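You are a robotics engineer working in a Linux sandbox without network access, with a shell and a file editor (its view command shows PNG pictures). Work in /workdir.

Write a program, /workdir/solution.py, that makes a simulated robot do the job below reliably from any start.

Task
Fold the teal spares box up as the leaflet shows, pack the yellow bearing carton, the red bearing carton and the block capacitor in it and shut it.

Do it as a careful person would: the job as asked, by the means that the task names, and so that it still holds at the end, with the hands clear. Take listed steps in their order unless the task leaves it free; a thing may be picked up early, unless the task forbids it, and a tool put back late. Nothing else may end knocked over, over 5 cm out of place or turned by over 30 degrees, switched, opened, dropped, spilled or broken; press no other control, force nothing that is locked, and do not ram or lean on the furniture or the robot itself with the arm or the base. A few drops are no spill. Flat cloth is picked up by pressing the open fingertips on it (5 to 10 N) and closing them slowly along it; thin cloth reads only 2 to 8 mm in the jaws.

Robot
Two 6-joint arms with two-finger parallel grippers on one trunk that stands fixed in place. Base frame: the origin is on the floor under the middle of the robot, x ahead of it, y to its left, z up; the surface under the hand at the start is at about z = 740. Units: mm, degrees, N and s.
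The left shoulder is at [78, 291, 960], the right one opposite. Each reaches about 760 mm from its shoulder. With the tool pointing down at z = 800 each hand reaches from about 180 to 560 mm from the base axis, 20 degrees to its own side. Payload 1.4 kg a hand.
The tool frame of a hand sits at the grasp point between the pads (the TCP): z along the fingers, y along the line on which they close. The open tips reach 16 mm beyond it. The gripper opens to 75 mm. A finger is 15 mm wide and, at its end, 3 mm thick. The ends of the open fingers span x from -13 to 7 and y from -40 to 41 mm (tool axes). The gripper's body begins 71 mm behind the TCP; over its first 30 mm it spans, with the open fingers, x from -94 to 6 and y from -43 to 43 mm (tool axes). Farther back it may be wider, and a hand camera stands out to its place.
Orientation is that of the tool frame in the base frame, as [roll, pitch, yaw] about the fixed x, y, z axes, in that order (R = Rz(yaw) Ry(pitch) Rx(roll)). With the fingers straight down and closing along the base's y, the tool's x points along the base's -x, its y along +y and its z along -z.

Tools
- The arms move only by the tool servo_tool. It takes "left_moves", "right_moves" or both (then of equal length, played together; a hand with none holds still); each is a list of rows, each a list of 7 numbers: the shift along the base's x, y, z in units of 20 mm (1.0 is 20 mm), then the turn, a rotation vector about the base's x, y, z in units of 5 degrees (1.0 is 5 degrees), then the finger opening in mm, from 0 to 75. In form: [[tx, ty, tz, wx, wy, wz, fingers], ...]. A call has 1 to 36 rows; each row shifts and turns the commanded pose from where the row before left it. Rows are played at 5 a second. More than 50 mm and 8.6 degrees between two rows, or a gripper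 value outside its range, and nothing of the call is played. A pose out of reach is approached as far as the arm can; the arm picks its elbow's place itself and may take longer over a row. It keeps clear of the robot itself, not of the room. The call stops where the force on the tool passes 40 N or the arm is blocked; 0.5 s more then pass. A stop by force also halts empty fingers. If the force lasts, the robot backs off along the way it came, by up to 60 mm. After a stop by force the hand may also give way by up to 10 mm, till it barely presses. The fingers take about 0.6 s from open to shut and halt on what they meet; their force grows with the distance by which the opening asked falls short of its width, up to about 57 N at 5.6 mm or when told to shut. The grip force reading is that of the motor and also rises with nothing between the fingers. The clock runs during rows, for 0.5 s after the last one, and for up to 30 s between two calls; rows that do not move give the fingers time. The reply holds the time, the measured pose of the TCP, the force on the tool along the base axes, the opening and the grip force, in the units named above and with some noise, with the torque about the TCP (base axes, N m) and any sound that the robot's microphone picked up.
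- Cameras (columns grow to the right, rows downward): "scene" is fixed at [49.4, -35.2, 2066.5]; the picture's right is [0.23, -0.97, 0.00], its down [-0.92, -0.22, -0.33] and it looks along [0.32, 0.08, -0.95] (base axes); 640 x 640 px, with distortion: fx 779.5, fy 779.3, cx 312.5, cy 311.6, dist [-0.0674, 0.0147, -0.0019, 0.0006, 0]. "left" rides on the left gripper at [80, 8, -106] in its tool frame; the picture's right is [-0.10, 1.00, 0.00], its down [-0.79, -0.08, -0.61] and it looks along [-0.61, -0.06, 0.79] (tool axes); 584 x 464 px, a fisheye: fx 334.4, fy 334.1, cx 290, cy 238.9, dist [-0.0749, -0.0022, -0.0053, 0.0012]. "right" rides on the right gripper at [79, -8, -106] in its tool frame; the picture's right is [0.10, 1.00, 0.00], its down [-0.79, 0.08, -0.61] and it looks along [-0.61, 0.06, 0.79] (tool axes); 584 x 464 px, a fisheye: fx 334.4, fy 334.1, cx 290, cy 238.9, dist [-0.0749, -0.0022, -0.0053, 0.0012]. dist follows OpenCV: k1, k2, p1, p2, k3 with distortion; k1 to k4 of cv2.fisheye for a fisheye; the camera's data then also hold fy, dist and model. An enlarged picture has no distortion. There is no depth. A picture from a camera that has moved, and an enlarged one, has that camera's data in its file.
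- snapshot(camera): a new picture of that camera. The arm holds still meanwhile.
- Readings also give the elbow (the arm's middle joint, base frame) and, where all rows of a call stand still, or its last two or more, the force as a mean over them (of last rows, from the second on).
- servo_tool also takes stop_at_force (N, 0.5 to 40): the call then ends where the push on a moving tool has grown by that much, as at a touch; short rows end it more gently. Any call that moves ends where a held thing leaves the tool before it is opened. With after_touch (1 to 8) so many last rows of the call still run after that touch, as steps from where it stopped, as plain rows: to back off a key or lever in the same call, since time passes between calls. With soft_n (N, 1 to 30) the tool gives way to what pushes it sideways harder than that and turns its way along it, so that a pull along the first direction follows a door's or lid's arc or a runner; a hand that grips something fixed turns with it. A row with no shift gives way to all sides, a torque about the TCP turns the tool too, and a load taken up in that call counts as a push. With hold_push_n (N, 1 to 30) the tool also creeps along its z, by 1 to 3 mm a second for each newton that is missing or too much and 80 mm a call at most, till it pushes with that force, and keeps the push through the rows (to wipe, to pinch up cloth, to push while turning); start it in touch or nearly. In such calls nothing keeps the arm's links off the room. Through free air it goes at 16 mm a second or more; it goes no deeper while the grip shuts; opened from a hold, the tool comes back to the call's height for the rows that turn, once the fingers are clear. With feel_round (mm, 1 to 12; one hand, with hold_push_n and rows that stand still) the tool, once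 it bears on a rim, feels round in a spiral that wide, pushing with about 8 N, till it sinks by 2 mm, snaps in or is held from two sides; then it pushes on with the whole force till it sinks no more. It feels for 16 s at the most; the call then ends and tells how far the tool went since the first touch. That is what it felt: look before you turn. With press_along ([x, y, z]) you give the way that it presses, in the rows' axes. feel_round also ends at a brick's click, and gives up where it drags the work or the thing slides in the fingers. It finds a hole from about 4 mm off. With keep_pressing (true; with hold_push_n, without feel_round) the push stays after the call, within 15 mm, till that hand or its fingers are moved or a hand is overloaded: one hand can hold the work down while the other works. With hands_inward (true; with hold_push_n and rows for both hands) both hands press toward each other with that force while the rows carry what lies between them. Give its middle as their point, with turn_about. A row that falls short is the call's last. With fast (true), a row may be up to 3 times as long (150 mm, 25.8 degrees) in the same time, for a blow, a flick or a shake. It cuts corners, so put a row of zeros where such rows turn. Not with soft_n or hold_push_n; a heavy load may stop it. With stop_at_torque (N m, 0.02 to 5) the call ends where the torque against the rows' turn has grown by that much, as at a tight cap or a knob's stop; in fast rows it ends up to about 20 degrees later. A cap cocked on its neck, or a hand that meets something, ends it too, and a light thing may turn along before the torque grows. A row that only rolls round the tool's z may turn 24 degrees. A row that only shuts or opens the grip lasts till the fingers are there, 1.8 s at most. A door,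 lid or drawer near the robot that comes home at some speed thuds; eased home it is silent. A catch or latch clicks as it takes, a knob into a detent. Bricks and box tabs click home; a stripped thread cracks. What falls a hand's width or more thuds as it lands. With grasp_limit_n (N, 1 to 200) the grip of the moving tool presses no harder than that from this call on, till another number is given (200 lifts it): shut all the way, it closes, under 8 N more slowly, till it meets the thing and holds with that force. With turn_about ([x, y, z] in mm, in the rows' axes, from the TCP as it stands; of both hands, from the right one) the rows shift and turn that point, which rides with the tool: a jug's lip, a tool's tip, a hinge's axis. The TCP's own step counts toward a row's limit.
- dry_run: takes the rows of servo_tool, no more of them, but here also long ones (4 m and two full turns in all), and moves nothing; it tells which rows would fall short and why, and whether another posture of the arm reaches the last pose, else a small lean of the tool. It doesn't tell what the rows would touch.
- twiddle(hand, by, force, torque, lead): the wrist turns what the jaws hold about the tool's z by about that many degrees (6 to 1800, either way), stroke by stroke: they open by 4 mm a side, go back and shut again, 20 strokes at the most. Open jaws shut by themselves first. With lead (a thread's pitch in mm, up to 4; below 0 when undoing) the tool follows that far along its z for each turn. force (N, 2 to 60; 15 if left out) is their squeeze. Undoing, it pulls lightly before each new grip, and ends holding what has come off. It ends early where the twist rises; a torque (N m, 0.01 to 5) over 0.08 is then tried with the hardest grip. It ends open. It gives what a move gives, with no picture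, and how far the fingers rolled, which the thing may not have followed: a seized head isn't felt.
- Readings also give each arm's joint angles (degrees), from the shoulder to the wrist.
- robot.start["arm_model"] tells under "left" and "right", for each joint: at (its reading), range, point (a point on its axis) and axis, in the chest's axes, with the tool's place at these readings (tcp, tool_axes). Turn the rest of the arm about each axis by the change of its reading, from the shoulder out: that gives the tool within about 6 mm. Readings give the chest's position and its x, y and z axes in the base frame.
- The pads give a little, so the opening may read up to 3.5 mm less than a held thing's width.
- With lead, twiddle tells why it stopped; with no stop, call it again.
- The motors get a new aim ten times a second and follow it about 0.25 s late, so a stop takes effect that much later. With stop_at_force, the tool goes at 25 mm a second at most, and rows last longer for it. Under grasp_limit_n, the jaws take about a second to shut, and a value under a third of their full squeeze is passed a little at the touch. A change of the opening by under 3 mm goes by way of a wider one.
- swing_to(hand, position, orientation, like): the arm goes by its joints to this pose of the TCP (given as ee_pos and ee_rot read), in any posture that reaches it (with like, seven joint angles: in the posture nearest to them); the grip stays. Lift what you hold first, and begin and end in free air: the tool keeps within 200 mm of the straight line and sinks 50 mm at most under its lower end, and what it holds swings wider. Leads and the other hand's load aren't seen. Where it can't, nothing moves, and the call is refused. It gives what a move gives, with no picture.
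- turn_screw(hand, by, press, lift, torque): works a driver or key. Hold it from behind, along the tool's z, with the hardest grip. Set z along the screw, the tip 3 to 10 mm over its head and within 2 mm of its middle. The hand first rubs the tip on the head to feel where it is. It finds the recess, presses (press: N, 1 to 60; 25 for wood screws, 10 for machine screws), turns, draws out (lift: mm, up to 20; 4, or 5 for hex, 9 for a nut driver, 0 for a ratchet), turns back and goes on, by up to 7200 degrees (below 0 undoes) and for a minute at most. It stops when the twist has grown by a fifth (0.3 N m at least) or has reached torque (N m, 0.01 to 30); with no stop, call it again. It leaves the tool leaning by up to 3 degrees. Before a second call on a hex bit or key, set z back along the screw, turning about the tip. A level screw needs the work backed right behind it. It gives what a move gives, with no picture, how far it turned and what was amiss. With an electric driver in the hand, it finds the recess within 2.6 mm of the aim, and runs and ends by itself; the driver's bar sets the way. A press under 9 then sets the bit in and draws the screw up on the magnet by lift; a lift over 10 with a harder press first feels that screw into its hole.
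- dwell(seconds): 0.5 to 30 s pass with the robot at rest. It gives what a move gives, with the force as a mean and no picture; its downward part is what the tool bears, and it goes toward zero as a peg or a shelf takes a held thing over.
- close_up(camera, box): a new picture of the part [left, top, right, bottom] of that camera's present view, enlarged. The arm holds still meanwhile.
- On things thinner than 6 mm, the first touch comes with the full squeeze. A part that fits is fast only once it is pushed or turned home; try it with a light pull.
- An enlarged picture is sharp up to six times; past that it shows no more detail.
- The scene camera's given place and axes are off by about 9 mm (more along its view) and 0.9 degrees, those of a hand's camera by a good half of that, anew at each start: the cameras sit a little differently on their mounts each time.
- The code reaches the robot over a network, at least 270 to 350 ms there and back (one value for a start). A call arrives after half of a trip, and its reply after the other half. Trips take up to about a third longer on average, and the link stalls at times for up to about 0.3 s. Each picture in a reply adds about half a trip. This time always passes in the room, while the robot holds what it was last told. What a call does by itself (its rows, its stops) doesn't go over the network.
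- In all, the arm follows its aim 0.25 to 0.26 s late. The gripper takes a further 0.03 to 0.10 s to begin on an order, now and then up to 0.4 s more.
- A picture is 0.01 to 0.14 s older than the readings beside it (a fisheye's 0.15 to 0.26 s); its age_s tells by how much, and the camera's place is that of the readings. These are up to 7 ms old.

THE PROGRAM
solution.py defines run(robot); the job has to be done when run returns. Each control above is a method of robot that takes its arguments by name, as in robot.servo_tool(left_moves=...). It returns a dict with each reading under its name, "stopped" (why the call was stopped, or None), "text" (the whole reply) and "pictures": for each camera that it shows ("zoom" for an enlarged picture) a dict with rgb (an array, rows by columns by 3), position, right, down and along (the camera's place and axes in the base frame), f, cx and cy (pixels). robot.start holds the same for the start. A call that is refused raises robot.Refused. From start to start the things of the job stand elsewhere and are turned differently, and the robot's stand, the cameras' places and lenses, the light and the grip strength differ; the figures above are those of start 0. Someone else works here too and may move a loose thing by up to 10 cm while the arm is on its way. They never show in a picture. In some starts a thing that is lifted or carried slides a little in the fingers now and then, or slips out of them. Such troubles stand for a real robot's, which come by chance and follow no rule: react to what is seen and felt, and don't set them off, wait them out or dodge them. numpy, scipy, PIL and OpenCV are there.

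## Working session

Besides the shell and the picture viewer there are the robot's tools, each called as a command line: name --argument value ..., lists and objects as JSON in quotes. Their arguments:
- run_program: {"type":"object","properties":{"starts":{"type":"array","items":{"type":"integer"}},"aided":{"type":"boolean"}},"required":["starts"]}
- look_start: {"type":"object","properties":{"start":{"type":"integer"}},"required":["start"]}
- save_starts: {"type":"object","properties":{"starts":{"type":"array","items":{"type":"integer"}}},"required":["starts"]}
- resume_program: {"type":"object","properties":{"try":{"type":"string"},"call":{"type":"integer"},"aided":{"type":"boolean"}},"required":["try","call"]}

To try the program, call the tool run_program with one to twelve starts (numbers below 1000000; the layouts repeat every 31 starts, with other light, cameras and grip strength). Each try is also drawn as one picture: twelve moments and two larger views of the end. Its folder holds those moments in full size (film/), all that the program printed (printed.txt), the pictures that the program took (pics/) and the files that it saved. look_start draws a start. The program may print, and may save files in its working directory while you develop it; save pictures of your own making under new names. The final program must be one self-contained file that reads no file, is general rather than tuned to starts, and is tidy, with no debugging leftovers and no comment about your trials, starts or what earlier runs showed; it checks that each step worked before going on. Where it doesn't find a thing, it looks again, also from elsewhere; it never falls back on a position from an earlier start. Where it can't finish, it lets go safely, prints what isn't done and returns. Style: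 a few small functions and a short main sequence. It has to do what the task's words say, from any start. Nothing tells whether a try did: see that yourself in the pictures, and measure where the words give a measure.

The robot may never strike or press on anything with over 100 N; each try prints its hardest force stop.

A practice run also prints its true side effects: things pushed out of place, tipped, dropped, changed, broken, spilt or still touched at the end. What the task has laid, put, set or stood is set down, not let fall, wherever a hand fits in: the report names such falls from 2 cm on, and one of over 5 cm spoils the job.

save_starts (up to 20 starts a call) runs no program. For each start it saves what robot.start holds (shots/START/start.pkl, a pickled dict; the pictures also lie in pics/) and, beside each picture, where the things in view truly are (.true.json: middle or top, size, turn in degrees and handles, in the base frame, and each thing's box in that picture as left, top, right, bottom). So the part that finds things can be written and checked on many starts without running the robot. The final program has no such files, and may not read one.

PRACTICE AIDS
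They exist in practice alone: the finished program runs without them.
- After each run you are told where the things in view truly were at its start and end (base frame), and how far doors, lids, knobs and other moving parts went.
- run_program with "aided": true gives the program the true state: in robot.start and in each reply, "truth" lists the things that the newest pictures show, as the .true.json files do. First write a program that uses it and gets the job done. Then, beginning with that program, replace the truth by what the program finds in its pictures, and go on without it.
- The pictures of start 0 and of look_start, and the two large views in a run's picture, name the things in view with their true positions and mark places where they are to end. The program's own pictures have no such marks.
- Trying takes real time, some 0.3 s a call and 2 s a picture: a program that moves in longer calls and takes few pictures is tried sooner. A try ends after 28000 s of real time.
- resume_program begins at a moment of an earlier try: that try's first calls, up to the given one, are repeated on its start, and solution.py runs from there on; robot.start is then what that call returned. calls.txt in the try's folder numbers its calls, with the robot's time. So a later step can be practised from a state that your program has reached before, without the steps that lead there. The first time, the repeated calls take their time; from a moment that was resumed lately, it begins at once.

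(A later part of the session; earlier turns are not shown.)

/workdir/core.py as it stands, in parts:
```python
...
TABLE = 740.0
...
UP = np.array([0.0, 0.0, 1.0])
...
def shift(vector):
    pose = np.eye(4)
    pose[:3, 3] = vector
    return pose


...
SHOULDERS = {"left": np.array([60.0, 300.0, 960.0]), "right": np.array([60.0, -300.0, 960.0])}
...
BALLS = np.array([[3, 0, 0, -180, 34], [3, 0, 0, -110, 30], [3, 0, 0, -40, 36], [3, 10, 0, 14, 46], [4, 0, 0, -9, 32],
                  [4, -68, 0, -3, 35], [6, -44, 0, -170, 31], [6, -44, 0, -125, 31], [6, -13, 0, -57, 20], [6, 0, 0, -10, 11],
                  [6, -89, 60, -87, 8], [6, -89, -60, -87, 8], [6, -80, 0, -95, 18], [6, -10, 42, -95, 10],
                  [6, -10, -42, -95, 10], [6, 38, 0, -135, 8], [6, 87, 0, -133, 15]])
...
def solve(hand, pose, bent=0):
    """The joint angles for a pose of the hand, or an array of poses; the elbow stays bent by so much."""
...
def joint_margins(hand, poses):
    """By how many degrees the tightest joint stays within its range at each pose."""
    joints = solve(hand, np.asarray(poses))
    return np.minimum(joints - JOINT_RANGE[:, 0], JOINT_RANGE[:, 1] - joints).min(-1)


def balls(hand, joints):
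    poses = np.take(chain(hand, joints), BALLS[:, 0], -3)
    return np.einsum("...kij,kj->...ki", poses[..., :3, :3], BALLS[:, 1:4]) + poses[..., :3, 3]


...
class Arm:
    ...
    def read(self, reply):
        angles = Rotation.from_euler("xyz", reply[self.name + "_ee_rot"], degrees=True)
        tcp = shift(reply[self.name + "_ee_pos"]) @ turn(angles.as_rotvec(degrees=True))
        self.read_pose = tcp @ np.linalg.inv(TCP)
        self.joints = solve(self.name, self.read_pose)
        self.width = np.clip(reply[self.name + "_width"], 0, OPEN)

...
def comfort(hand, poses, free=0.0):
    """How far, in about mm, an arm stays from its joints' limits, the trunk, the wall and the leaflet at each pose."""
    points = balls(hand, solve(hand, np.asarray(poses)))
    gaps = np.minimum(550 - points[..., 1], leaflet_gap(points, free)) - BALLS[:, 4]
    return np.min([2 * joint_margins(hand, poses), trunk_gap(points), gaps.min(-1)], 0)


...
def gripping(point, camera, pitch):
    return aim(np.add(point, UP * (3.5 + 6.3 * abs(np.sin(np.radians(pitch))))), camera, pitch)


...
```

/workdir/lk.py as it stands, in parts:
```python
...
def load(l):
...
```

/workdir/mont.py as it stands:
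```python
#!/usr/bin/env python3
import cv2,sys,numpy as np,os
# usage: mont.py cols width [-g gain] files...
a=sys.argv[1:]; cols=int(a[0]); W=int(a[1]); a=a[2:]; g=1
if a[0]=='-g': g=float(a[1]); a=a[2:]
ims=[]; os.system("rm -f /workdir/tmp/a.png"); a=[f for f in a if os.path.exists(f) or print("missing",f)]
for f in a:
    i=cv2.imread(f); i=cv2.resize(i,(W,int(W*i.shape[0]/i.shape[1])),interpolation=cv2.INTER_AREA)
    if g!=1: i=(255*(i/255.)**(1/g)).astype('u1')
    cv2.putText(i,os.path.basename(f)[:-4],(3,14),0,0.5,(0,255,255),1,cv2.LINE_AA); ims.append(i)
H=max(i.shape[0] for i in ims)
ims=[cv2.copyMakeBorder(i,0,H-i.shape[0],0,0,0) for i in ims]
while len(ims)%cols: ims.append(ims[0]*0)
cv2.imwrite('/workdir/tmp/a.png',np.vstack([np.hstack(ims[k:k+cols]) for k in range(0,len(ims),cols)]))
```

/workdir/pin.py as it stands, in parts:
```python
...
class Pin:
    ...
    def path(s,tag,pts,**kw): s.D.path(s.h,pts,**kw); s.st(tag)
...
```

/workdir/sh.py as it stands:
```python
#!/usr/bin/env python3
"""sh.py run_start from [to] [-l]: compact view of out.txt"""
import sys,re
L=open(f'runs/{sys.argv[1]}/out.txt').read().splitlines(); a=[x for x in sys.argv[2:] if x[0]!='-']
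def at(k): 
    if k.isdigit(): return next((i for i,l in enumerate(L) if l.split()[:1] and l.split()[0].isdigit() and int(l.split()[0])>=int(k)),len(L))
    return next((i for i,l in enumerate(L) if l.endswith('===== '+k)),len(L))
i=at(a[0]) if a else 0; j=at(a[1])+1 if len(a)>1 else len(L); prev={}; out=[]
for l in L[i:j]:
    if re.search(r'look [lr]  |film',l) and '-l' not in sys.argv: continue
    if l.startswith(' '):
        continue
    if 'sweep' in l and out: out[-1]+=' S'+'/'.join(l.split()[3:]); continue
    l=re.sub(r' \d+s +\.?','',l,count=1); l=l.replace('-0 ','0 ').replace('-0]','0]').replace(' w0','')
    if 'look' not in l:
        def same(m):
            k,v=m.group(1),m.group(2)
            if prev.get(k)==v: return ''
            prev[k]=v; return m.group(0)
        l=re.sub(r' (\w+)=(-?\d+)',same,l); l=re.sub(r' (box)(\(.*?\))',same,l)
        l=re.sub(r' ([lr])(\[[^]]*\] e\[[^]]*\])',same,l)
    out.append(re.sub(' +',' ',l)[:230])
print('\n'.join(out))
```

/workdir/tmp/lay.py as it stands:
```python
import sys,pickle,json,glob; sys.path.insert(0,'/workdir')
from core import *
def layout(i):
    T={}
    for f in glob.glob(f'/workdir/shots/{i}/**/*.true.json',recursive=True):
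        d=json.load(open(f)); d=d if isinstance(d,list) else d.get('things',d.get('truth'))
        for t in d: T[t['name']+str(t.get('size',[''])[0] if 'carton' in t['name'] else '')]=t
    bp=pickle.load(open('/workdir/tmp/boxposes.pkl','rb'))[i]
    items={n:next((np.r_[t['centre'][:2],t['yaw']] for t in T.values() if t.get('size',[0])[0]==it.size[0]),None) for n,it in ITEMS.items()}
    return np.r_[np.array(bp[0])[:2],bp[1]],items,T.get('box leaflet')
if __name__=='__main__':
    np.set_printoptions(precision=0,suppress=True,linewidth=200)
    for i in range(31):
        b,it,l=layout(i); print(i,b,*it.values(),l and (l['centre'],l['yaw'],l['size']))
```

View /workdir/runs/051_start149/film.png

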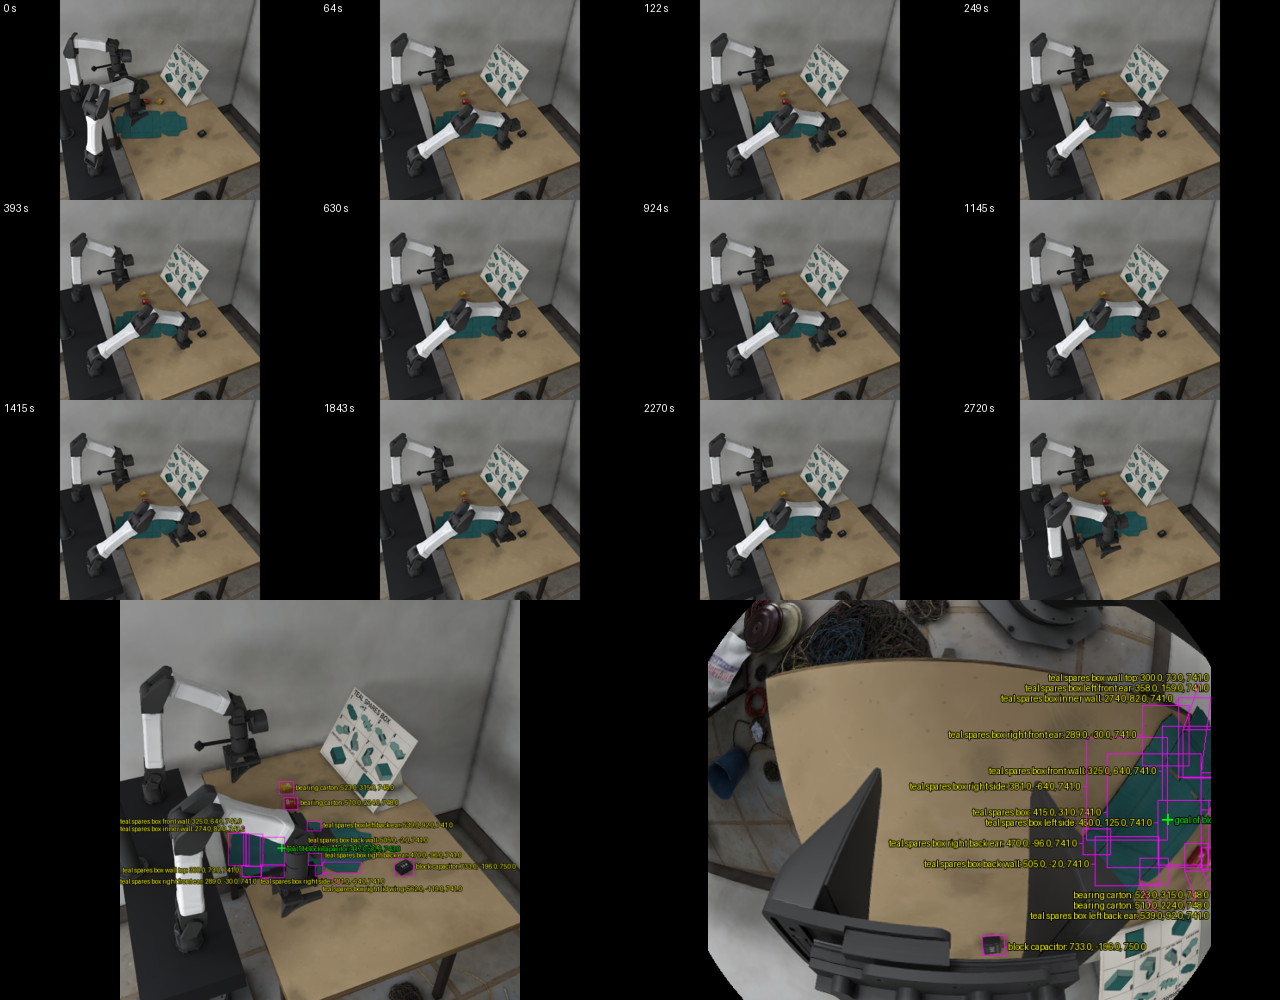

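```bash
cd /workdir; cat src/a_base.py
```

```text
"""Fold the teal spares box, pack two cartons and a capacitor in it and shut it.

Lengths are in mm, angles in degrees, forces in N. A pose is a 4 x 4 matrix; that of a
hand has its origin between the ends of the fingers. The box frame lies on the table
under the middle of the floor panel, with x toward the lid.
"""
from collections import namedtuple
from contextlib import contextmanager, suppress
from itertools import product

import cv2
import numpy as np
from scipy.ndimage import map_coordinates
from scipy.optimize import least_squares
from scipy.spatial.transform import Rotation

TABLE = 740.0
CARD = 2.7
OPEN = 75.0
UP = np.array([0.0, 0.0, 1.0])
HANDS = ("left", "right")


class Trouble(Exception):
    """A step did not work."""


# ---------------------------------------------------------------- poses

def heading(angle):
    return np.array([np.cos(np.radians(angle)), np.sin(np.radians(angle)), 0.0])


def wrap(angle):
    return (angle + 180.0) % 360.0 - 180.0


def shift(vector):
    pose = np.eye(4)
    pose[:3, 3] = vector
    return pose


def turn(vector, about=(0.0, 0.0, 0.0)):
    """The pose that turns by a rotation vector about a point."""
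    pose = np.eye(4)
    pose[:3, :3] = cv2.Rodrigues(np.radians(np.asarray(vector, float)))[0]
    pose[:3, 3] = about - pose[:3, :3] @ about
    return pose


def turn_between(first, second):
    return Rotation.from_matrix(second[:3, :3] @ first[:3, :3].T).as_rotvec(degrees=True)


def blend(first, second, share):
    pose = turn(share * turn_between(first, second)) @ first
    pose[:3, 3] = first[:3, 3] + share * (second[:3, 3] - first[:3, 3])
    return pose


def carry(pose, points):
    return np.asarray(points, float) @ pose[:3, :3].T + pose[:3, 3]


def on_table(place):
    """The pose of a frame that lies on the table at (x, y, heading)."""
    return shift([place[0], place[1], TABLE]) @ turn(UP * place[2])


def aim(point, camera, pitch=0.0, lean=0.0, toward=0.0):
    """A hand that points down at a point, with its camera on the side of a heading.

    Its top is tipped to the camera's side by pitch, then to the heading toward by lean.
    """
    upright = turn(UP * camera) @ np.diag([1.0, -1.0, -1.0, 1.0])
    return shift(point) @ turn(heading(toward + 90) * lean) @ turn(heading(camera + 90) * pitch) @ upright


# ---------------------------------------------------------------- arms

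SHOULDERS = {"left": np.array([60.0, 300.0, 960.0]), "right": np.array([60.0, -300.0, 960.0])}
JOINT_AXES = np.eye(3)[[2, 1, 1, 1, 0, 2]]
LINKS = np.array([[20, 0, 0], [0, 0, 264], [0, 0, 252.2], [0, 0, 74], [0, 0, 0], [43.8, 0, 182.5]])
JOINT_RANGE = np.array([[-110, 110], [-85, 115], [20, 155], [-73, 100], [-85, 85], [-117, 117]])
STIFFNESS = np.radians([80e3, 80e3, 80e3, 12e3, 12e3, 12e3])  # N mm per degree
FRICTION = np.array([0.12, 0.35, 0.28, 0.34, 0.24, 0.18])  # how far a moving joint trails its command
FLEX = 0.065  # the share of a joint's give that its reading misses
TCP = shift([0, 0, -16])
# Balls (link, x, y, z, radius) that cover the forearm, the wrist, the hand and its camera.
BALLS = np.array([[3, 0, 0, -180, 34], [3, 0, 0, -110, 30], [3, 0, 0, -40, 36], [3, 10, 0, 14, 46], [4, 0, 0, -9, 32],
                  [4, -68, 0, -3, 35], [6, -44, 0, -170, 31], [6, -44, 0, -125, 31], [6, -13, 0, -57, 20], [6, 0, 0, -10, 11],
                  [6, -89, 60, -87, 8], [6, -89, -60, -87, 8], [6, -80, 0, -95, 18], [6, -10, 42, -95, 10],
                  [6, -10, -42, -95, 10], [6, 38, 0, -135, 8], [6, 87, 0, -133, 15]])

# A way point of a hand: its pose, its opening, and the force and torque (N mm) that it exerts.
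Way = namedtuple("Way", "pose width push", defaults=[np.zeros(6)])


def chain(hand, joints):
    """The poses of the shoulder and of the six links, the last being the hand; joints may be an array of postures."""
    poses = [np.broadcast_to(shift(SHOULDERS[hand]), (*joints.shape[:-1], 4, 4))]
    for axis, link, angles in zip(JOINT_AXES, LINKS, np.moveaxis(np.radians(joints), -1, 0)):
        skew = np.pad(np.cross(np.eye(3), axis), (0, 1))
        turned = np.eye(4) + np.multiply.outer(np.sin(angles), skew) + np.multiply.outer(1 - np.cos(angles), skew @ skew)
        poses.append(poses[-1] @ turned @ shift(link))
    return np.stack(poses, -3)


def solve(hand, pose, bent=0):
    """The joint angles for a pose of the hand, or an array of poses; the elbow stays bent by so much."""
    axes = pose[..., :3, :3]
    wrist = pose[..., :3, 3] - axes @ LINKS[5] - SHOULDERS[hand]
    swing = np.arctan2(wrist[..., 1], wrist[..., 0])
    outward = np.stack([np.cos(swing), np.sin(swing), 0 * swing], -1)
    fingers = axes[..., 2]
    pitch = np.arctan2(-(fingers * outward).sum(-1), -fingers[..., 2])
    tilt = -np.arcsin((fingers * np.cross(UP, outward)).sum(-1))
    unrolled = UP * np.sin(pitch)[..., None] - outward * np.cos(pitch)[..., None]
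    roll = np.arctan2(-(unrolled * axes[..., 1]).sum(-1), (unrolled * axes[..., 0]).sum(-1))
    upper, fore, link = LINKS[1:4, 2]
    out = np.hypot(wrist[..., 0], wrist[..., 1]) - LINKS[0, 0] + link * np.sin(pitch)
    high = wrist[..., 2] + link * np.cos(pitch)
    elbow = np.arccos(np.clip((out ** 2 + high ** 2 - upper ** 2 - fore ** 2) / (2 * upper * fore), -1, heading(bent)[0]))
    lift = np.arctan2(out, high) - np.arctan2(fore * np.sin(elbow), upper + fore * np.cos(elbow))
    return np.degrees(np.stack([swing, lift, elbow, np.pi + pitch - lift - elbow, tilt, roll], -1))


def joint_margins(hand, poses):
    """By how many degrees the tightest joint stays within its range at each pose."""
    joints = solve(hand, np.asarray(poses))
    return np.minimum(joints - JOINT_RANGE[:, 0], JOINT_RANGE[:, 1] - joints).min(-1)


def balls(hand, joints):
    poses = np.take(chain(hand, joints), BALLS[:, 0], -3)
    return np.einsum("...kij,kj->...ki", poses[..., :3, :3], BALLS[:, 1:4]) + poses[..., :3, 3]


def clearance(left, right):
    """How far the arms are apart in each pair of postures."""
    apart = np.linalg.norm(balls("left", left)[..., None, :] - balls("right", right)[..., None, :, :], axis=-1)
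    return (apart - BALLS[:, 4:] - BALLS[:, 4]).min((-2, -1))


def give(hand, joints, push):
    """By how much the soft joints give way when the hand pushes."""
    poses = chain(hand, joints)
    axes = np.einsum("...kij,kj->...ki", poses[..., :6, :3, :3], JOINT_AXES)
    levers = np.cross(axes, poses[..., 6:, :3, 3] - poses[..., :6, :3, 3])
    return np.einsum("...kj,...j->...k", np.concatenate([levers, axes], -1), push) / STIFFNESS


class Arm:
    """One soft arm: what it reads, what it was told and how both differ from the truth."""

    def __init__(self, name, start):
        self.name = name
        self.offsets = np.zeros(6)
        self.slack = np.zeros(6)
        self.read(start)
        self.lens = np.linalg.inv(self.read_pose) @ camera_pose(start["pictures"][name])
        self.mount = np.eye(4)
        self.restart()

    def read(self, reply):
        angles = Rotation.from_euler("xyz", reply[self.name + "_ee_rot"], degrees=True)
        tcp = shift(reply[self.name + "_ee_pos"]) @ turn(angles.as_rotvec(degrees=True))
        self.read_pose = tcp @ np.linalg.inv(TCP)
        self.joints = solve(self.name, self.read_pose)
        self.width = np.clip(reply[self.name + "_width"], 0, OPEN)

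    def restart(self):
        """After a stop the robot commands about the pose that it measured."""
        self.command = self.read_pose @ TCP
        self.wanted, self.flex = self.joints, 0.0
        self.way = Way(self.pose, self.width)
        self.adrift = True

    @property
    def pose(self):
        return chain(self.name, self.joints + self.offsets - self.flex)[6]

    def rows(self, way):
        """The rows that take the hand to a way point and make it push with its force."""
        joints = solve(self.name, way.pose, 17)
        wanted = joints - self.offsets
        self.slack = np.clip(self.slack + (wanted - self.wanted) / 0.3, -1, 1)
        deflection = give(self.name, joints, way.push)
        deep = chain(self.name, joints + deflection)[6] @ TCP
        excess = max(np.linalg.norm((deep - way.pose @ TCP)[:3, 3]) / 108, np.linalg.norm(turn_between(way.pose, deep)) / 18, 1)
        command = chain(self.name, wanted + FRICTION * self.slack + deflection / excess)[6] @ TCP
        step = np.r_[(command - self.command)[:3, 3] / 20, turn_between(self.command, command) / 5]
        count = int(max(np.linalg.norm(step[:3]) / 2.45, np.linalg.norm(step[3:]) / 1.7)) + 1
        self.command, self.wanted, self.way, self.flex = command, wanted, way, FLEX * deflection / excess
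        return [[*map(float, step / count), float(way.width)]] * count


def steps_between(first, second, step):
    """How many rows it takes between two way points, at step mm a row and with a gentle change of force."""
    return int(max(np.linalg.norm((second.pose - first.pose)[:3, 3]) / step,
                   np.linalg.norm(turn_between(first.pose, second.pose)) / 7,
                   np.linalg.norm((second.push - first.push)[:3]) / 5) - 1e-6) + 1


def between(first, second, count):
    return [Way(blend(first.pose, second.pose, share), second.width, first.push + share * (second.push - first.push))
            for share in np.arange(1, count + 1) / count]


def line(first, second, step):
    return between(first, second, steps_between(first, second, step))


# ---------------------------------------------------------------- cameras

def camera_pose(picture):
    pose = shift(picture["position"])
    axes = np.stack([picture["right"], picture["down"], picture["along"]], 1)
    pose[:3, :3] = Rotation.from_matrix(axes).as_matrix()
    return pose


def project(picture, eye, points):
    """The pixels of points, for a camera at the pose eye."""
    x, y, z = np.moveaxis((points - eye[:3, 3]) @ eye[:3, :3], -1, 0)
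    if picture.get("model") == "fisheye":
        radius = np.hypot(x, y) + 1e-9
        angle = np.minimum(np.arctan2(radius, z), 1.3)
        gain = angle * np.polyval([*picture["dist"][::-1], 1], angle ** 2) / radius
    else:
        k1, k2 = picture.get("dist", (0, 0))[:2]
        gain = np.polyval([k2, k1, 1], (x ** 2 + y ** 2) / z ** 2) / z
    return np.stack([picture["cx"] + picture["f"] * gain * x,
                     picture["cy"] + picture.get("fy", picture["f"]) * gain * y], -1)


def sample(image, pixels):
    return map_coordinates(image, [pixels[..., 1], pixels[..., 0]], order=1, cval=0.0)


def tealness(rgb):
    """Well above 0 on the card, below 0 on the table and on cut edges, near 0 on the grey robot."""
    rgb = rgb.astype("f4")
    return (rgb[..., 1] + rgb[..., 2] - 2 * rgb[..., 0]) / (rgb.sum(-1) + 30)


FINGER_ENDS = np.array([[5.3, -38.9, -0.3], [5.3, 38.9, -0.3]])


def find_finger_end(picture, near):
    """The pixel of the tip of a grey finger that is seen against the card, or None."""
    size, scale = 180, picture["f"] / 668
    to_picture = np.array([[scale, 0, near[0] - scale * size / 2], [0, scale, near[1] - scale * size / 2]])
    patch = cv2.warpAffine(cv2.GaussianBlur(picture["rgb"].astype("f4"), (0, 0), 0.7), to_picture, (size, size),
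                           flags=cv2.INTER_CUBIC | cv2.WARP_INVERSE_MAP, borderMode=cv2.BORDER_REPLICATE)
    grey = (np.ptp(patch, axis=-1) < 0.2 * (patch.max(-1) + 15)).astype("u1")
    labels = cv2.connectedComponents(cv2.morphologyEx(grey, cv2.MORPH_OPEN, np.ones((3, 3), "u1")))[1]
    if not labels[-1].any():
        return None
    finger = labels == np.bincount(labels[-1][labels[-1] > 0]).argmax()
    row = np.argmax(finger.any(1))
    column = int(np.nonzero(finger[row])[0].mean())
    if not (14 <= row <= size - 25 and 14 < column < size - 14) or finger[row + 12].sum() > 30:
        return None
    behind = np.median(patch[row - 12:row - 7, column - 6:column + 7], (0, 1))
    own = np.median(patch[row + 8:row + 14][finger[row + 8:row + 14]], 0)
    hue = behind - behind.mean()
    share = (patch[row - 8:row + 12, column - 12:column + 13] - own) @ hue / (hue @ (behind - own))
    tip = cv2.resize(share, None, fx=4, fy=4, interpolation=cv2.INTER_CUBIC) < 0.5
    top = np.argmax(tip.sum(1) >= 24)
    if tip[top].sum() < 24:
        return None
    return to_picture @ [column - 12.375 + np.nonzero(tip[top:top + 24])[1].mean() / 4, row - 8.5 + top / 4, 1]


def fit_mount(picture, lens, ends):
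    """How a hand's camera is off its given place, from the pixels at which it sees the ends of the open fingers."""
    def mount(error):
        return shift(error[:3]) @ turn(error[3:], lens[:3, 3])

    def misfit(error):
        pixels = project(picture, mount(error) @ lens, FINGER_ENDS) - ends
        return np.r_[pixels.ravel() * 1000 / picture["f"], error[:3] / 5, error[3:] / 0.4]

    return mount(least_squares(misfit, np.zeros(6)).x)
```

```bash
cd /workdir; cat > tmp/far2.py <<'EOF'
import sys; sys.path.insert(0,'/workdir'); sys.path.insert(0,'/workdir/tmp')
from spy import *
from lay import layout
for p in [(733,-196),(743,-200),(760,-197),(780,-197)]:
  print(p)
  for pitch in (0,28,40,48,56,62,68):
    g=gripping((*p,TABLE),188,pitch); up=shift(UP*80)@g
    b=balls('right',solve('right',g))
    print('  ',pitch,joint_margins('right',[g,up]).round(0),comfort('right',[g,up],p[0]+45).round(0),solve('right',g).round(0),'lowest ball',(b[:,2]-BALLS[:,4]-TABLE)[[0,1,2,3,4,5,6,7,8,10,12,13,15,16]].round(0))
import collections
R=[]
for i in range(31):
    b,items,_=layout(i)
    for k,v in items.items():
        d=min(np.linalg.norm(v[:2]-s[:2]) for s in SHOULDERS.values()); R.append((round(d),i,k[:3],v.round(0).tolist()))
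print(*sorted(R)[-12:],sep='\n')
EOF
python3 tmp/far2.py
```

```text
(733, -196)
   0 [-20. -20.] [-40. -40.] [ 9. 87.  0. 93. -0.  1.] lowest ball [205. 213. 211. 194. 152. 143. 132.  87.  30.  72.  70.  78. 120. 111.]
   28 [-20. -20.] [-40. -40.] [ 9. 87.  0. 65.  0.  1.] lowest ball [205. 213. 211. 195. 160. 184. 143. 103.  39. 113. 106.  81.  96.  64.]
   40 [-20. -20.] [-40. -40.] [ 9. 89.  0. 51.  1.  1.] lowest ball [194. 199. 195. 176. 150. 186. 135. 100.  39. 123. 113.  76.  78.  38.]
   48 [9. 4.] [18.  8.] [ 9. 77. 29. 26.  1.  1.] lowest ball [227. 212. 187. 153. 137. 180. 124.  94.  36. 125. 113.  69.  62.  18.]
   56 [27. 26.] [53. 52.] [ 9. 71. 47.  6.  1.  1.] lowest ball [238. 210. 171. 127. 120. 170. 109.  84.  31. 123. 110.  60.  45.  -4.]
   62 [35. 36.] [70. 72.] [ 9. 70. 55. -7.  1.  0.] lowest ball [236. 201. 155. 106. 106. 160.  97.  76.  27. 120. 106.  52.  31. -20.]
   68 [41. 43.] [81. 86.] [  9.  70.  61. -19.   1.   0.] lowest ball [229. 188. 136.  83.  90. 147.  83.  66.  23. 116. 101.  44.  17. -37.]
(743, -200)
   0 [-20. -20.] [-40. -40.] [ 8. 87.  0. 93. -0.  0.] lowest ball [205. 213. 211. 194. 152. 143. 131.  86.  29.  71.  69.  77. 119. 110.]
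   28 [-20. -20.] [-40. -40.] [ 8. 87.  0. 65.  0.  0.] lowest ball [205. 213. 211. 194. 160. 184. 142. 102.  39. 113. 106.  81.  96.  64.]
   40 [-20. -20.] [-40. -40.] [ 8. 89.  0. 51.  0.  0.] lowest ball [194. 199. 195. 176. 150. 186. 135. 100.  39. 123. 113.  76.  78.  38.]
   48 [ -1. -10.] [ -2. -19.] [ 8. 82. 19. 31.  0.  0.] lowest ball [212. 203. 184. 154. 137. 180. 124.  94.  36. 125. 113.  69.  62.  18.]
   56 [21. 20.] [42. 41.] [ 8. 74. 41.  9.  0.  0.] lowest ball [230. 205. 169. 128. 120. 170. 109.  84.  31. 123. 110.  60.  45.  -4.]
   62 [30. 31.] [61. 63.] [ 8. 72. 50. -4.  0.  0.] lowest ball [230. 197. 153. 106. 106. 160.  97.  76.  27. 120. 106.  52.  31. -20.]
   68 [36. 39.] [73. 78.] [  8.  72.  56. -16.   0.   0.] lowest ball [224. 184. 135.  84.  90. 147.  83.  66.  23. 116. 101.  44.  17. -37.]
(760, -197)
   0 [-20. -20.] [-40. -40.] [ 8. 87.  0. 93. -0.  0.] lowest ball [204. 212. 210. 193. 151. 142. 131.  86.  29.  71.  69.  77. 119. 110.]
   28 [-20. -20.] [-40. -40.] [ 8. 87.  0. 65.  0.  0.] lowest ball [205. 212. 210. 193. 159. 183. 141. 101.  38. 112. 105.  80.  95.  63.]
   40 [-20. -20.] [-40. -40.] [ 8. 89.  0. 51.  0.  0.] lowest ball [193. 199. 194. 176. 150. 186. 134. 100.  39. 123. 113.  76.  78.  38.]
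   48 [-20. -20.] [-40. -40.] [ 8. 91.  0. 41.  0.  0.] lowest ball [181. 184. 177. 156. 137. 181. 124.  94.  36. 125. 113.  69.  62.  18.]
   56 [8. 7.] [17. 14.] [ 8. 80. 28. 16.  0.  0.] lowest ball [211. 193. 165. 129. 120. 170. 109.  84.  31. 123. 110.  60.  45.  -4.]
   62 [20. 22.] [41. 43.] [ 8. 76. 40.  1.  0.  0.] lowest ball [215. 188. 150. 107. 106. 160.  97.  76.  27. 120. 106.  52.  31. -20.]
   68 [28. 31.] [56. 62.] [  8.  76.  48. -11.   0.   0.] lowest ball [211. 177. 132.  84.  90. 147.  83.  66.  23. 116. 101.  44.  17. -37.]
(780, -197)
   0 [-20. -20.] [-40. -40.] [ 8. 87.  0. 93. -0.  0.] lowest ball [204. 212. 209. 192. 150. 141. 130.  85.  28.  70.  68.  76. 118. 109.]
   28 [-20. -20.] [-40. -40.] [ 8. 87.  0. 65.  0.  0.] lowest ball [204. 212. 209. 192. 158. 182. 140. 101.  37. 111. 104.  79.  94.  62.]
   40 [-20. -20.] [-40. -40.] [ 8. 89.  0. 51.  0.  0.] lowest ball [193. 199. 194. 175. 149. 185. 134.  99.  38. 122. 112.  75.  77.  37.]
   48 [-20. -20.] [-40. -40.] [ 8. 91.  0. 41.  0.  0.] lowest ball [181. 184. 177. 157. 137. 181. 124.  94.  36. 125. 114.  70.  63.  18.]
   56 [-20. -20.] [-40. -40.] [ 8. 93.  0. 31.  0.  0.] lowest ball [166. 165. 155. 132. 120. 170. 110.  84.  32. 123. 110.  60.  45.  -4.]
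   62 [5. 7.] [10. 13.] [ 8. 84. 25.  9.  0.  0.] lowest ball [192. 173. 145. 108. 106. 160.  97.  76.  27. 120. 106.  52.  31. -20.]
   68 [16. 19.] [31. 39.] [ 8. 81. 36. -5.  0.  0.] lowest ball [193. 166. 128.  85.  90. 147.  83.  66.  23. 116. 101.  44.  17. -37.]
(550, 10, 'yel', [610.0, 295.0, -73.0])
(554, 3, 'yel', [588.0, 133.0, 49.0])
(557, 25, 'yel', [606.0, 188.0, 129.0])
(558, 17, 'blo', [615.0, -359.0, -142.0])
(571, 18, 'red', [595.0, 101.0, 10.0])
(575, 2, 'blo', [595.0, -90.0, 53.0])
(579, 8, 'red', [604.0, 102.0, 28.0])
(591, 13, 'yel', [650.0, 260.0, -152.0])
(598, 30, 'blo', [657.0, -267.0, 81.0])
(645, 3, 'blo', [705.0, -292.0, -10.0])
(665, 18, 'blo', [723.0, -255.0, 32.0])
(681, 25, 'blo', [733.0, -196.0, 12.0])
```

```bash
cd /workdir; ./sh.py 051_start152 12 24 | cut -c1-210; echo; ./sh.py 051_start152 56 68 | cut -c1-230; echo; ./sh.py 051_start157 44 58 | cut -c1-260; echo;  ./sh.py 051_start153 334 348 | cut -c1-200
```

```text
12look r 166 0.5 [15] [439.5 -139.7 74.4] off [-0.5 0.1 -0.8 -1.4 1.9 -0.7] 
12first yellow bearing carton 93.4 [472.1 334.0 27.0] [466 344 748 117 0]
12first red bearing carton 96.8 [387.4 195.2 135.0] [370 194 748 135 0]
12first block capacitor 80.1 [575.6 -290.4 171.0] [573 -312 750 177 0]
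12===== box
12move red bearing carton left 0 100.8 [360.0 330.0 743.5]
13 l[308 142 66] e[0 1 0] w75 r[-173 65 147] e[1 0 2] w75 box(424,-132,0,74,t0) 
14spot red bearing carton left 94.6 [387.7 192.2 45.0] [370 194 748 135 0]
15 l[305 141 29] e[-1 1 -1] w75 
16 l[305 139 3] e[-1 0 0] w75 
17 l[305 141 2] e[0 1 -2] w42 
18 l[361 167 32] e[-70 -36 0] w9 stopped in row 7 (left hand): the held thing left the tool; the commanded pose is now the measured one 
18TROUBLE a move was stopped: stopped in row 7 (left hand): the held thing left the tool; the commanded pose is now the measured one (166, 0.5, [15])
20 l[362 167 84] e[0 0 -1] w21 r[-173 67 147] e[-1 2 0] w75 
21spot red bearing carton left 94.2 [386.6 195.4 48.0] [369 193 748 138 0]
21AGAIN
21move red bearing carton left 0 100.9 [360.0 330.0 743.5]
24 l[308 142 64] e[-1 1 -1] w75 r[-174 65 146] e[0 0 1] w75 

56look r 103 0.2 [8] [316.1 -265.9 13.1] off [-0.4 0.7 -2.5 -0.7 1.6 0.1] 
56slide [316.1 -265.9 13.1] [390.0 -60.0 -53.0] 29 29 (0, 100) (225, 0)
57 l[1 99 43] e[1 -1 1] r[226 1 44] e[1 1 1] box(299,-257,1,14,t0) 
58look l 138 0.7 [20] [309.7 -265.5 13.0] off [-0.7 1.3 -2.2 -3.1 -1.0 1.8] 
59look r 101 0.0 [3] [314.2 -264.8 13.4] off [-0.7 0.6 -1.8 -1.1 1.4 -0.0] 
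60 l[-3 99 11] e[0 -1 0] r[224 -1 12] e[-1 -1 0] 
61 l[-3 98 7] e[0 -3 5] F[0 0 -14] r[226 -1 7] e[1 -1 4] F[0 0 -14] box(299,-257,0,14,t0) left hand out of reach, approached as far as the arm can: row 5 (row 5: the arm would meet the robot's body; short by 15.0 mm and 2.0 degree
61w: [184.6, 92.3, 1102.6]
left hand out of reach, approached as far as the arm can: row 5 (row 5: the arm would meet the robot's body; short by 15.0 mm and 2.0 degrees)
right_ee_pos: [514.9, -206.4, 75
61TROUBLE a hand could not get where it should (101, 0.0, [3])
63 l[3 58 122] e[6 -39 37] w12 r[244 -1 105] e[18 -1 20] w12 box(299,-257,1,14,t0) 
64look l 164 0.4 [9] [313.5 -262.6 13.3] off [-0.3 1.5 -2.1 -3.2 -1.1 1.9] 
64slide [313.5 -262.6 13.3] [319.0 -248.2 8.6] 3 29 (92, 100) (0, -100)
67 r[-1 -101 43] e[-1 -1 1] 
68 l[93 100 43] e[1 0 0] 

44 l[55 207 69] e[0 0 -1] w75 r[188 -86 142] e[0 0 -3] w75 box(372,-83,0,-75,t0) 
45spot block capacitor left 91.0 [595.8 -99.9 54.0] [595 -90 750 53 0]
46 l[67 219 34] e[0 1 0] w75 
47 l[67 218 7] e[0 0 -1] w75 
48 l[67 218 8] e[0 1 -1] w47 
49 l[-115 185 75] e[132 -52 43] w46 
50 l[-105 177 74] e[142 -59 48] w47 stopped in row 1 (left hand): the arm was blocked (hand on something outside); the commanded pose is now the measured one 
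50TROUBLE a move was stopped: stopped in row 1 (left hand): the arm was blocked (hand on something outside); the commanded pose is now the measured one (124, 0.1, [5])
52 l[-107 189 19] e[-2 12 17] w47 
53 l[-117 197 82] e[-10 7 -3] w58 r[188 -87 141] e[0 0 -2] w75 
54spot block capacitor left 77.9 [522.6 73.9 24.0] [525 71 750 49 0]
54AGAIN
54move block capacitor left 48 106.2 [540.0 210.0 748.2]
57 l[-119 186 70] e[0 -1 0] w75 r[189 -86 144] e[0 0 -1] w75 
58spot block capacitor left 89.5 [525.7 65.8 54.0] [525 71 750 49 0]

334spot yellow bearing carton right 91.2 [324.6 109.3 96.0] [316 105 751 7 0]
334===== yellow
334move red bearing carton left 10 56.7 [386.0 103.2 747.3]
335 l[-172 136 64] e[1 -2 -3] w75 r[363 -72 145] e[-3 1 0] w75 box(350,84,0,-83,t0) lfe=90 wt=88 fw=89 iw=91 lf=63 ls=90 rfe=90 rlw=96 lbe=88 llw=95 
336spot red bearing carton left 93.5 [475.5 275.5 177.0] [469 270 748 178 0]
337 l[-175 139 63] e[3 -1 -4] w75 r[363 -71 145] e[-3 1 0] w75 
338spot red bearing carton left 92.7 [472.9 276.6 0.0] [469 270 748 178 0]
339 l[-178 136 65] e[1 -1 -2] w75 r[363 -71 146] e[-3 1 1] w75 
340spot red bearing carton left 93.1 [475.4 275.9 177.0] [469 270 748 178 0]
341 l[-176 139 64] e[1 -1 -2] w75 r[363 -71 146] e[-3 2 1] w75 
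342spot red bearing carton left 93.5 [472.8 276.5 90.0] [469 270 748 178 0]
342TROUBLE the red bearing carton was not gripped (122, 0.7, [19])
344 l[-176 138 82] e[1 -1 -3] w75 r[360 -70 147] e[-4 1 1] w75 
344AGAIN
344move red bearing carton left 10 56.7 [386.0 103.2 747.3]
345 l[-177 137 65] e[2 1 -2] w75 r[363 -71 147] e[-3 2 2] w75 
346spot red bearing carton left 92.3 [475.3 276.0 0.0] [469 270 748 178 0]
347 l[-177 139 29] e[1 -1 -2] w75 
348 l[-176 139 1] e[1 -1 -3] w75 
```

```bash
cd /workdir; for n in 148 150 151 152 153 154 155 156 157 158 159; do f=runs/051_start$n/out.txt; a=$(grep -n "===== block" $f | cut -d: -f1); echo -n "$n rest $(sed -n "$((a-60)),${a}p" $f | grep -o ' lf=[0-9]*' | tail -1) | "; tail -n +$a $f | python3 -c "
import sys,re
L=sys.stdin.read().splitlines(); out=[]; st={}
for l in L:
    if '  .' in l:
        st={k:int(v) for k,v in re.findall(r' (lf|lid|bw)=(-?\d+)',l)} or st
    if 'steer' in l: cur='%s/%s/%s'%(st.get('bw'),st.get('lid'),st.get('lf')); out.append(cur) if not out or out[-1]!=cur else 0
    if 'felt' in l: out.append('['+' '.join(l.split()[3:5])+' '+'%s/%s'%(st.get('lid'),st.get('lf'))+']')
    if 'look' in l: last=l
print(' '.join(out), '| seen', re.findall(r' (?:bw|lid|flap)=\d+',last))
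"; done
```

```text
148 rest  lf=61 | 85/68/99 85/67/97 85/68/92 84/67/97 84/67/104 84/69/105 84/68/103 85/75/100 86/78/99 [88.8 86.2 89/90] 87/92/87 87/93/87 | seen [' bw=88', ' lid=93', ' flap=86']
150 rest  lf=62 | 87/68/91 87/67/88 87/67/85 87/67/95 87/67/101 87/75/103 87/78/101 [88.0 88.4 89/90] 88/94/86 | seen [' bw=87', ' lid=92', ' flap=86']
151 rest  lf=59 | 87/67/91 87/68/90 87/68/84 86/66/96 86/67/99 86/67/104 86/76/103 86/80/100 [88.4 89.0 90/89] 87/93/87 87/94/86 88/94/85 | seen [' bw=88', ' lid=92', ' flap=86']
152 rest  lf=63 | 84/70/100 84/69/98 84/70/97 84/69/99 84/69/100 84/70/103 86/77/104 86/79/102 86/80/102 [87.1 85.0 89/90] 88/95/84 | seen [' bw=87', ' lid=93', ' flap=86']
153 rest  lf=63 | 86/69/97 86/67/94 86/67/88 86/68/87 86/68/94 86/67/98 86/68/103 86/67/105 86/76/106 86/79/104 [87.5 88.7 88/95] 88/95/85 | seen [' bw=88', ' lid=92', ' flap=86']
154 rest  lf=60 | 86/71/86 86/70/83 86/70/80 85/69/94 85/69/101 85/69/102 86/77/102 86/80/100 [90.6 79.7 92/88] 88/95/85 | seen [' bw=88', ' lid=92', ' flap=86']
155 rest  lf=64 | 87/67/93 87/67/92 87/67/86 86/66/96 86/67/103 86/76/103 86/75/103 86/79/101 [87.7 90.5 89/90] 87/93/86 88/94/86 | seen [' bw=88', ' lid=93', ' flap=86']
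156 rest  lf=62 | 86/67/96 86/67/94 86/68/89 86/67/88 86/66/96 86/66/99 86/67/104 86/77/107 86/76/106 86/76/104 86/78/103 86/80/102 [85.9 88.2 87/93] 88/94/86 88/95/85 | seen [' bw=88', ' lid=92', ' flap=86']
157 rest  lf=60 | 85/70/95 85/69/92 85/69/88 85/69/85 84/69/93 84/70/100 84/70/101 86/77/101 86/79/98 86/80/97 [91.0 102.3 92/88] 87/94/86 | seen [' bw=88', ' lid=92', ' flap=86']
158 rest  lf=62 | 86/67/96 86/67/88 86/66/94 86/66/96 86/66/104 86/76/104 86/78/102 [88.1 87.3 89/90] 87/94/86 88/94/86 | seen [' bw=88', ' lid=93', ' flap=86']
159 rest  lf=59 | 84/71/87 84/70/84 84/70/83 84/70/91 84/70/92 84/69/94 84/70/106 84/69/106 84/70/104 84/70/103 86/77/99 86/78/98 86/80/98 [90.4 85.9 92/88] 88/95/85 | seen [' bw=88', ' lid=93', ' flap=86']
```

```bash
cd /workdir; ls runs/051_start157/pics | grep -v json | sed -n 1,24p | tr '\n' ' '; sed -n 48,54p runs/051_start157/calls.txt | cut -c1-300; grep -E "^(4[3-9]|5[0-3]) " runs/051_start157/out.txt | cut -c1-250; cat tmp/lay.py
```

```text
000_left.png 000_right.png 000_scene.png 005_zoom.png 007_zoom.png 008_left.png 012_zoom.png 015_zoom.png 016_right.png 017_left.png 018_right.png 021_left.png 023_right.png 026_left.png 029_left.png 041_left.png 044_left.png 056_left.png 059_left.png 067_zoom.png 071_left.png 076_left.png 078_left.png 089_left.png 48 101.5 s servo_tool
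49 106.3 s servo_tool
50 107.8 s servo_tool
51 108.2 s close_up
52 112.4 s servo_tool
53 115.9 s servo_tool
54 116.3 s snapshot
43 88s    spot red bearing carton left 95.1 [446.5 299.4 0.0] [450 302 748 2 0]
43 88s move block capacitor left 48 98.8 [540.0 210.0 748.2]
44 94s   . l[55 207 69] e[0 0 -1] w75 r[188 -86 142] e[-0 -0 -3] w75 box(372,-83,0,-75,t0)   
45 94s    spot block capacitor left 91.0 [595.8 -99.9 54.0] [595 -90 750 53 0]
46 96s   . l[67 219 34] e[-0 1 -0] w75 box(372,-83,0,-75,t0)   
47 98s   . l[67 218 7] e[-0 0 -1] w75 box(372,-83,0,-75,t0)   
48 102s   . l[67 218 8] e[0 1 -1] w47 box(372,-83,0,-75,t0)   
49 106s   . l[-115 185 75] e[132 -52 43] w46 box(372,-83,0,-75,t0)   
50 108s   . l[-105 177 74] e[142 -59 48] w47 box(372,-83,0,-75,t0)  stopped in row 1 (left hand): the arm was blocked (hand on something outside); the commanded pose is now the measured one 
50 108s TROUBLE a move was stopped: stopped in row 1 (left hand): the arm was blocked (hand on something outside); the commanded pose is now the measured one (124, 0.1, [5])
51 108s film
52 112s   . l[-107 189 19] e[-2 12 17] w47 box(372,-83,0,-75,t0)   
53 116s   . l[-117 197 82] e[-10 7 -3] w58 r[188 -87 141] e[0 -0 -2] w75 box(372,-83,0,-75,t0)   
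import sys,pickle,json,glob; sys.path.insert(0,'/workdir')
from core import *
def layout(i):
    T={}
    for f in glob.glob(f'/workdir/shots/{i}/**/*.true.json',recursive=True):
        d=json.load(open(f)); d=d if isinstance(d,list) else d.get('things',d.get('truth'))
        for t in d: T[t['name']+str(t.get('size',[''])[0] if 'carton' in t['name'] else '')]=t
    bp=pickle.load(open('/workdir/tmp/boxposes.pkl','rb'))[i]
    items={n:next((np.r_[t['centre'][:2],t['yaw']] for t in T.values() if t.get('size',[0])[0]==it.size[0]),None) for n,it in ITEMS.items()}
    return np.r_[np.array(bp[0])[:2],bp[1]],items,T.get('box leaflet')
if __name__=='__main__':
    np.set_printoptions(precision=0,suppress=True,linewidth=200)
    for i in range(31):
        b,it,l=layout(i); print(i,b,*it.values(),l and (l['centre'],l['yaw'],l['size']))
```

```bash
cd /workdir; ./mont.py 2 640 runs/051_start157/pics/000_scene.png runs/051_start157/pics/067_zoom.png runs/051_start157/pics/059_left.png runs/051_start157/pics/071_left.png; python3 tmp/lay.py | awk '{print}' | sed -E 's/\[[^]]*\] \[[^]]*\] \[[^]]*\] \[[^]]*\] //' | cut -c1-90 | head -31; python3 - <<'EOF'
import pickle,sys; sys.path.insert(0,'/workdir')
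from spy import *
looks,moves=pickle.load(open('runs/051_start157/log.pkl','rb'))
for m in moves:
    if 47<=m[0]<=53 and m[1]=='left': print(m[0],m[2],m[3],m[8])
EOF
```

```text
0 None
1 None
2 None
3 None
4 None
5 None
6 None
7 None
8 None
9 None
10 None
11 None
12 None
13 None
14 None
15 None
16 None
17 None
18 None
19 None
20 None
21 None
22 None
23 None
24 None
25 None
26 None
27 None
28 None
29 None
30 None
47 [-36.3  72.6  37.2  22.2  -0.3  -0.4] [-36.4  72.1  38.2  21.2  -0.4  -0.5] [-3.0, 2.4, 1.9]
48 [-36.3  72.5  37.3  21.9  -0.4  -0.6] [-36.4  72.1  38.2  21.2  -0.4  -0.5] [-1.7, 0.7, 0.7]
49 [-18.6  34.1 104.9 -15.7  21.4  -1.8] [-10.1  35.3 106.6 -10.4   0.3   0.1] [-4.0, -24.3, 3.2]
50 [-18.7  35.4 104.9 -18.1  25.1  -2.4] [-10.1  36.3 106.7 -11.5   0.3   0.1] [-4.4, 0.4, 2.2]
52 [-18.7  46.4 104.2 -30.   22.5  -2. ] [-18.7  49.  103.9 -30.7  25.1  -2.4] [-6.7, 2.5, 9.8]
53 [-18.6  33.8 105.  -17.8  18.8  -1.4] [-18.7  34.2 104.5 -18.2  22.5  -2. ] [2.4, -1.2, -3.9]
```

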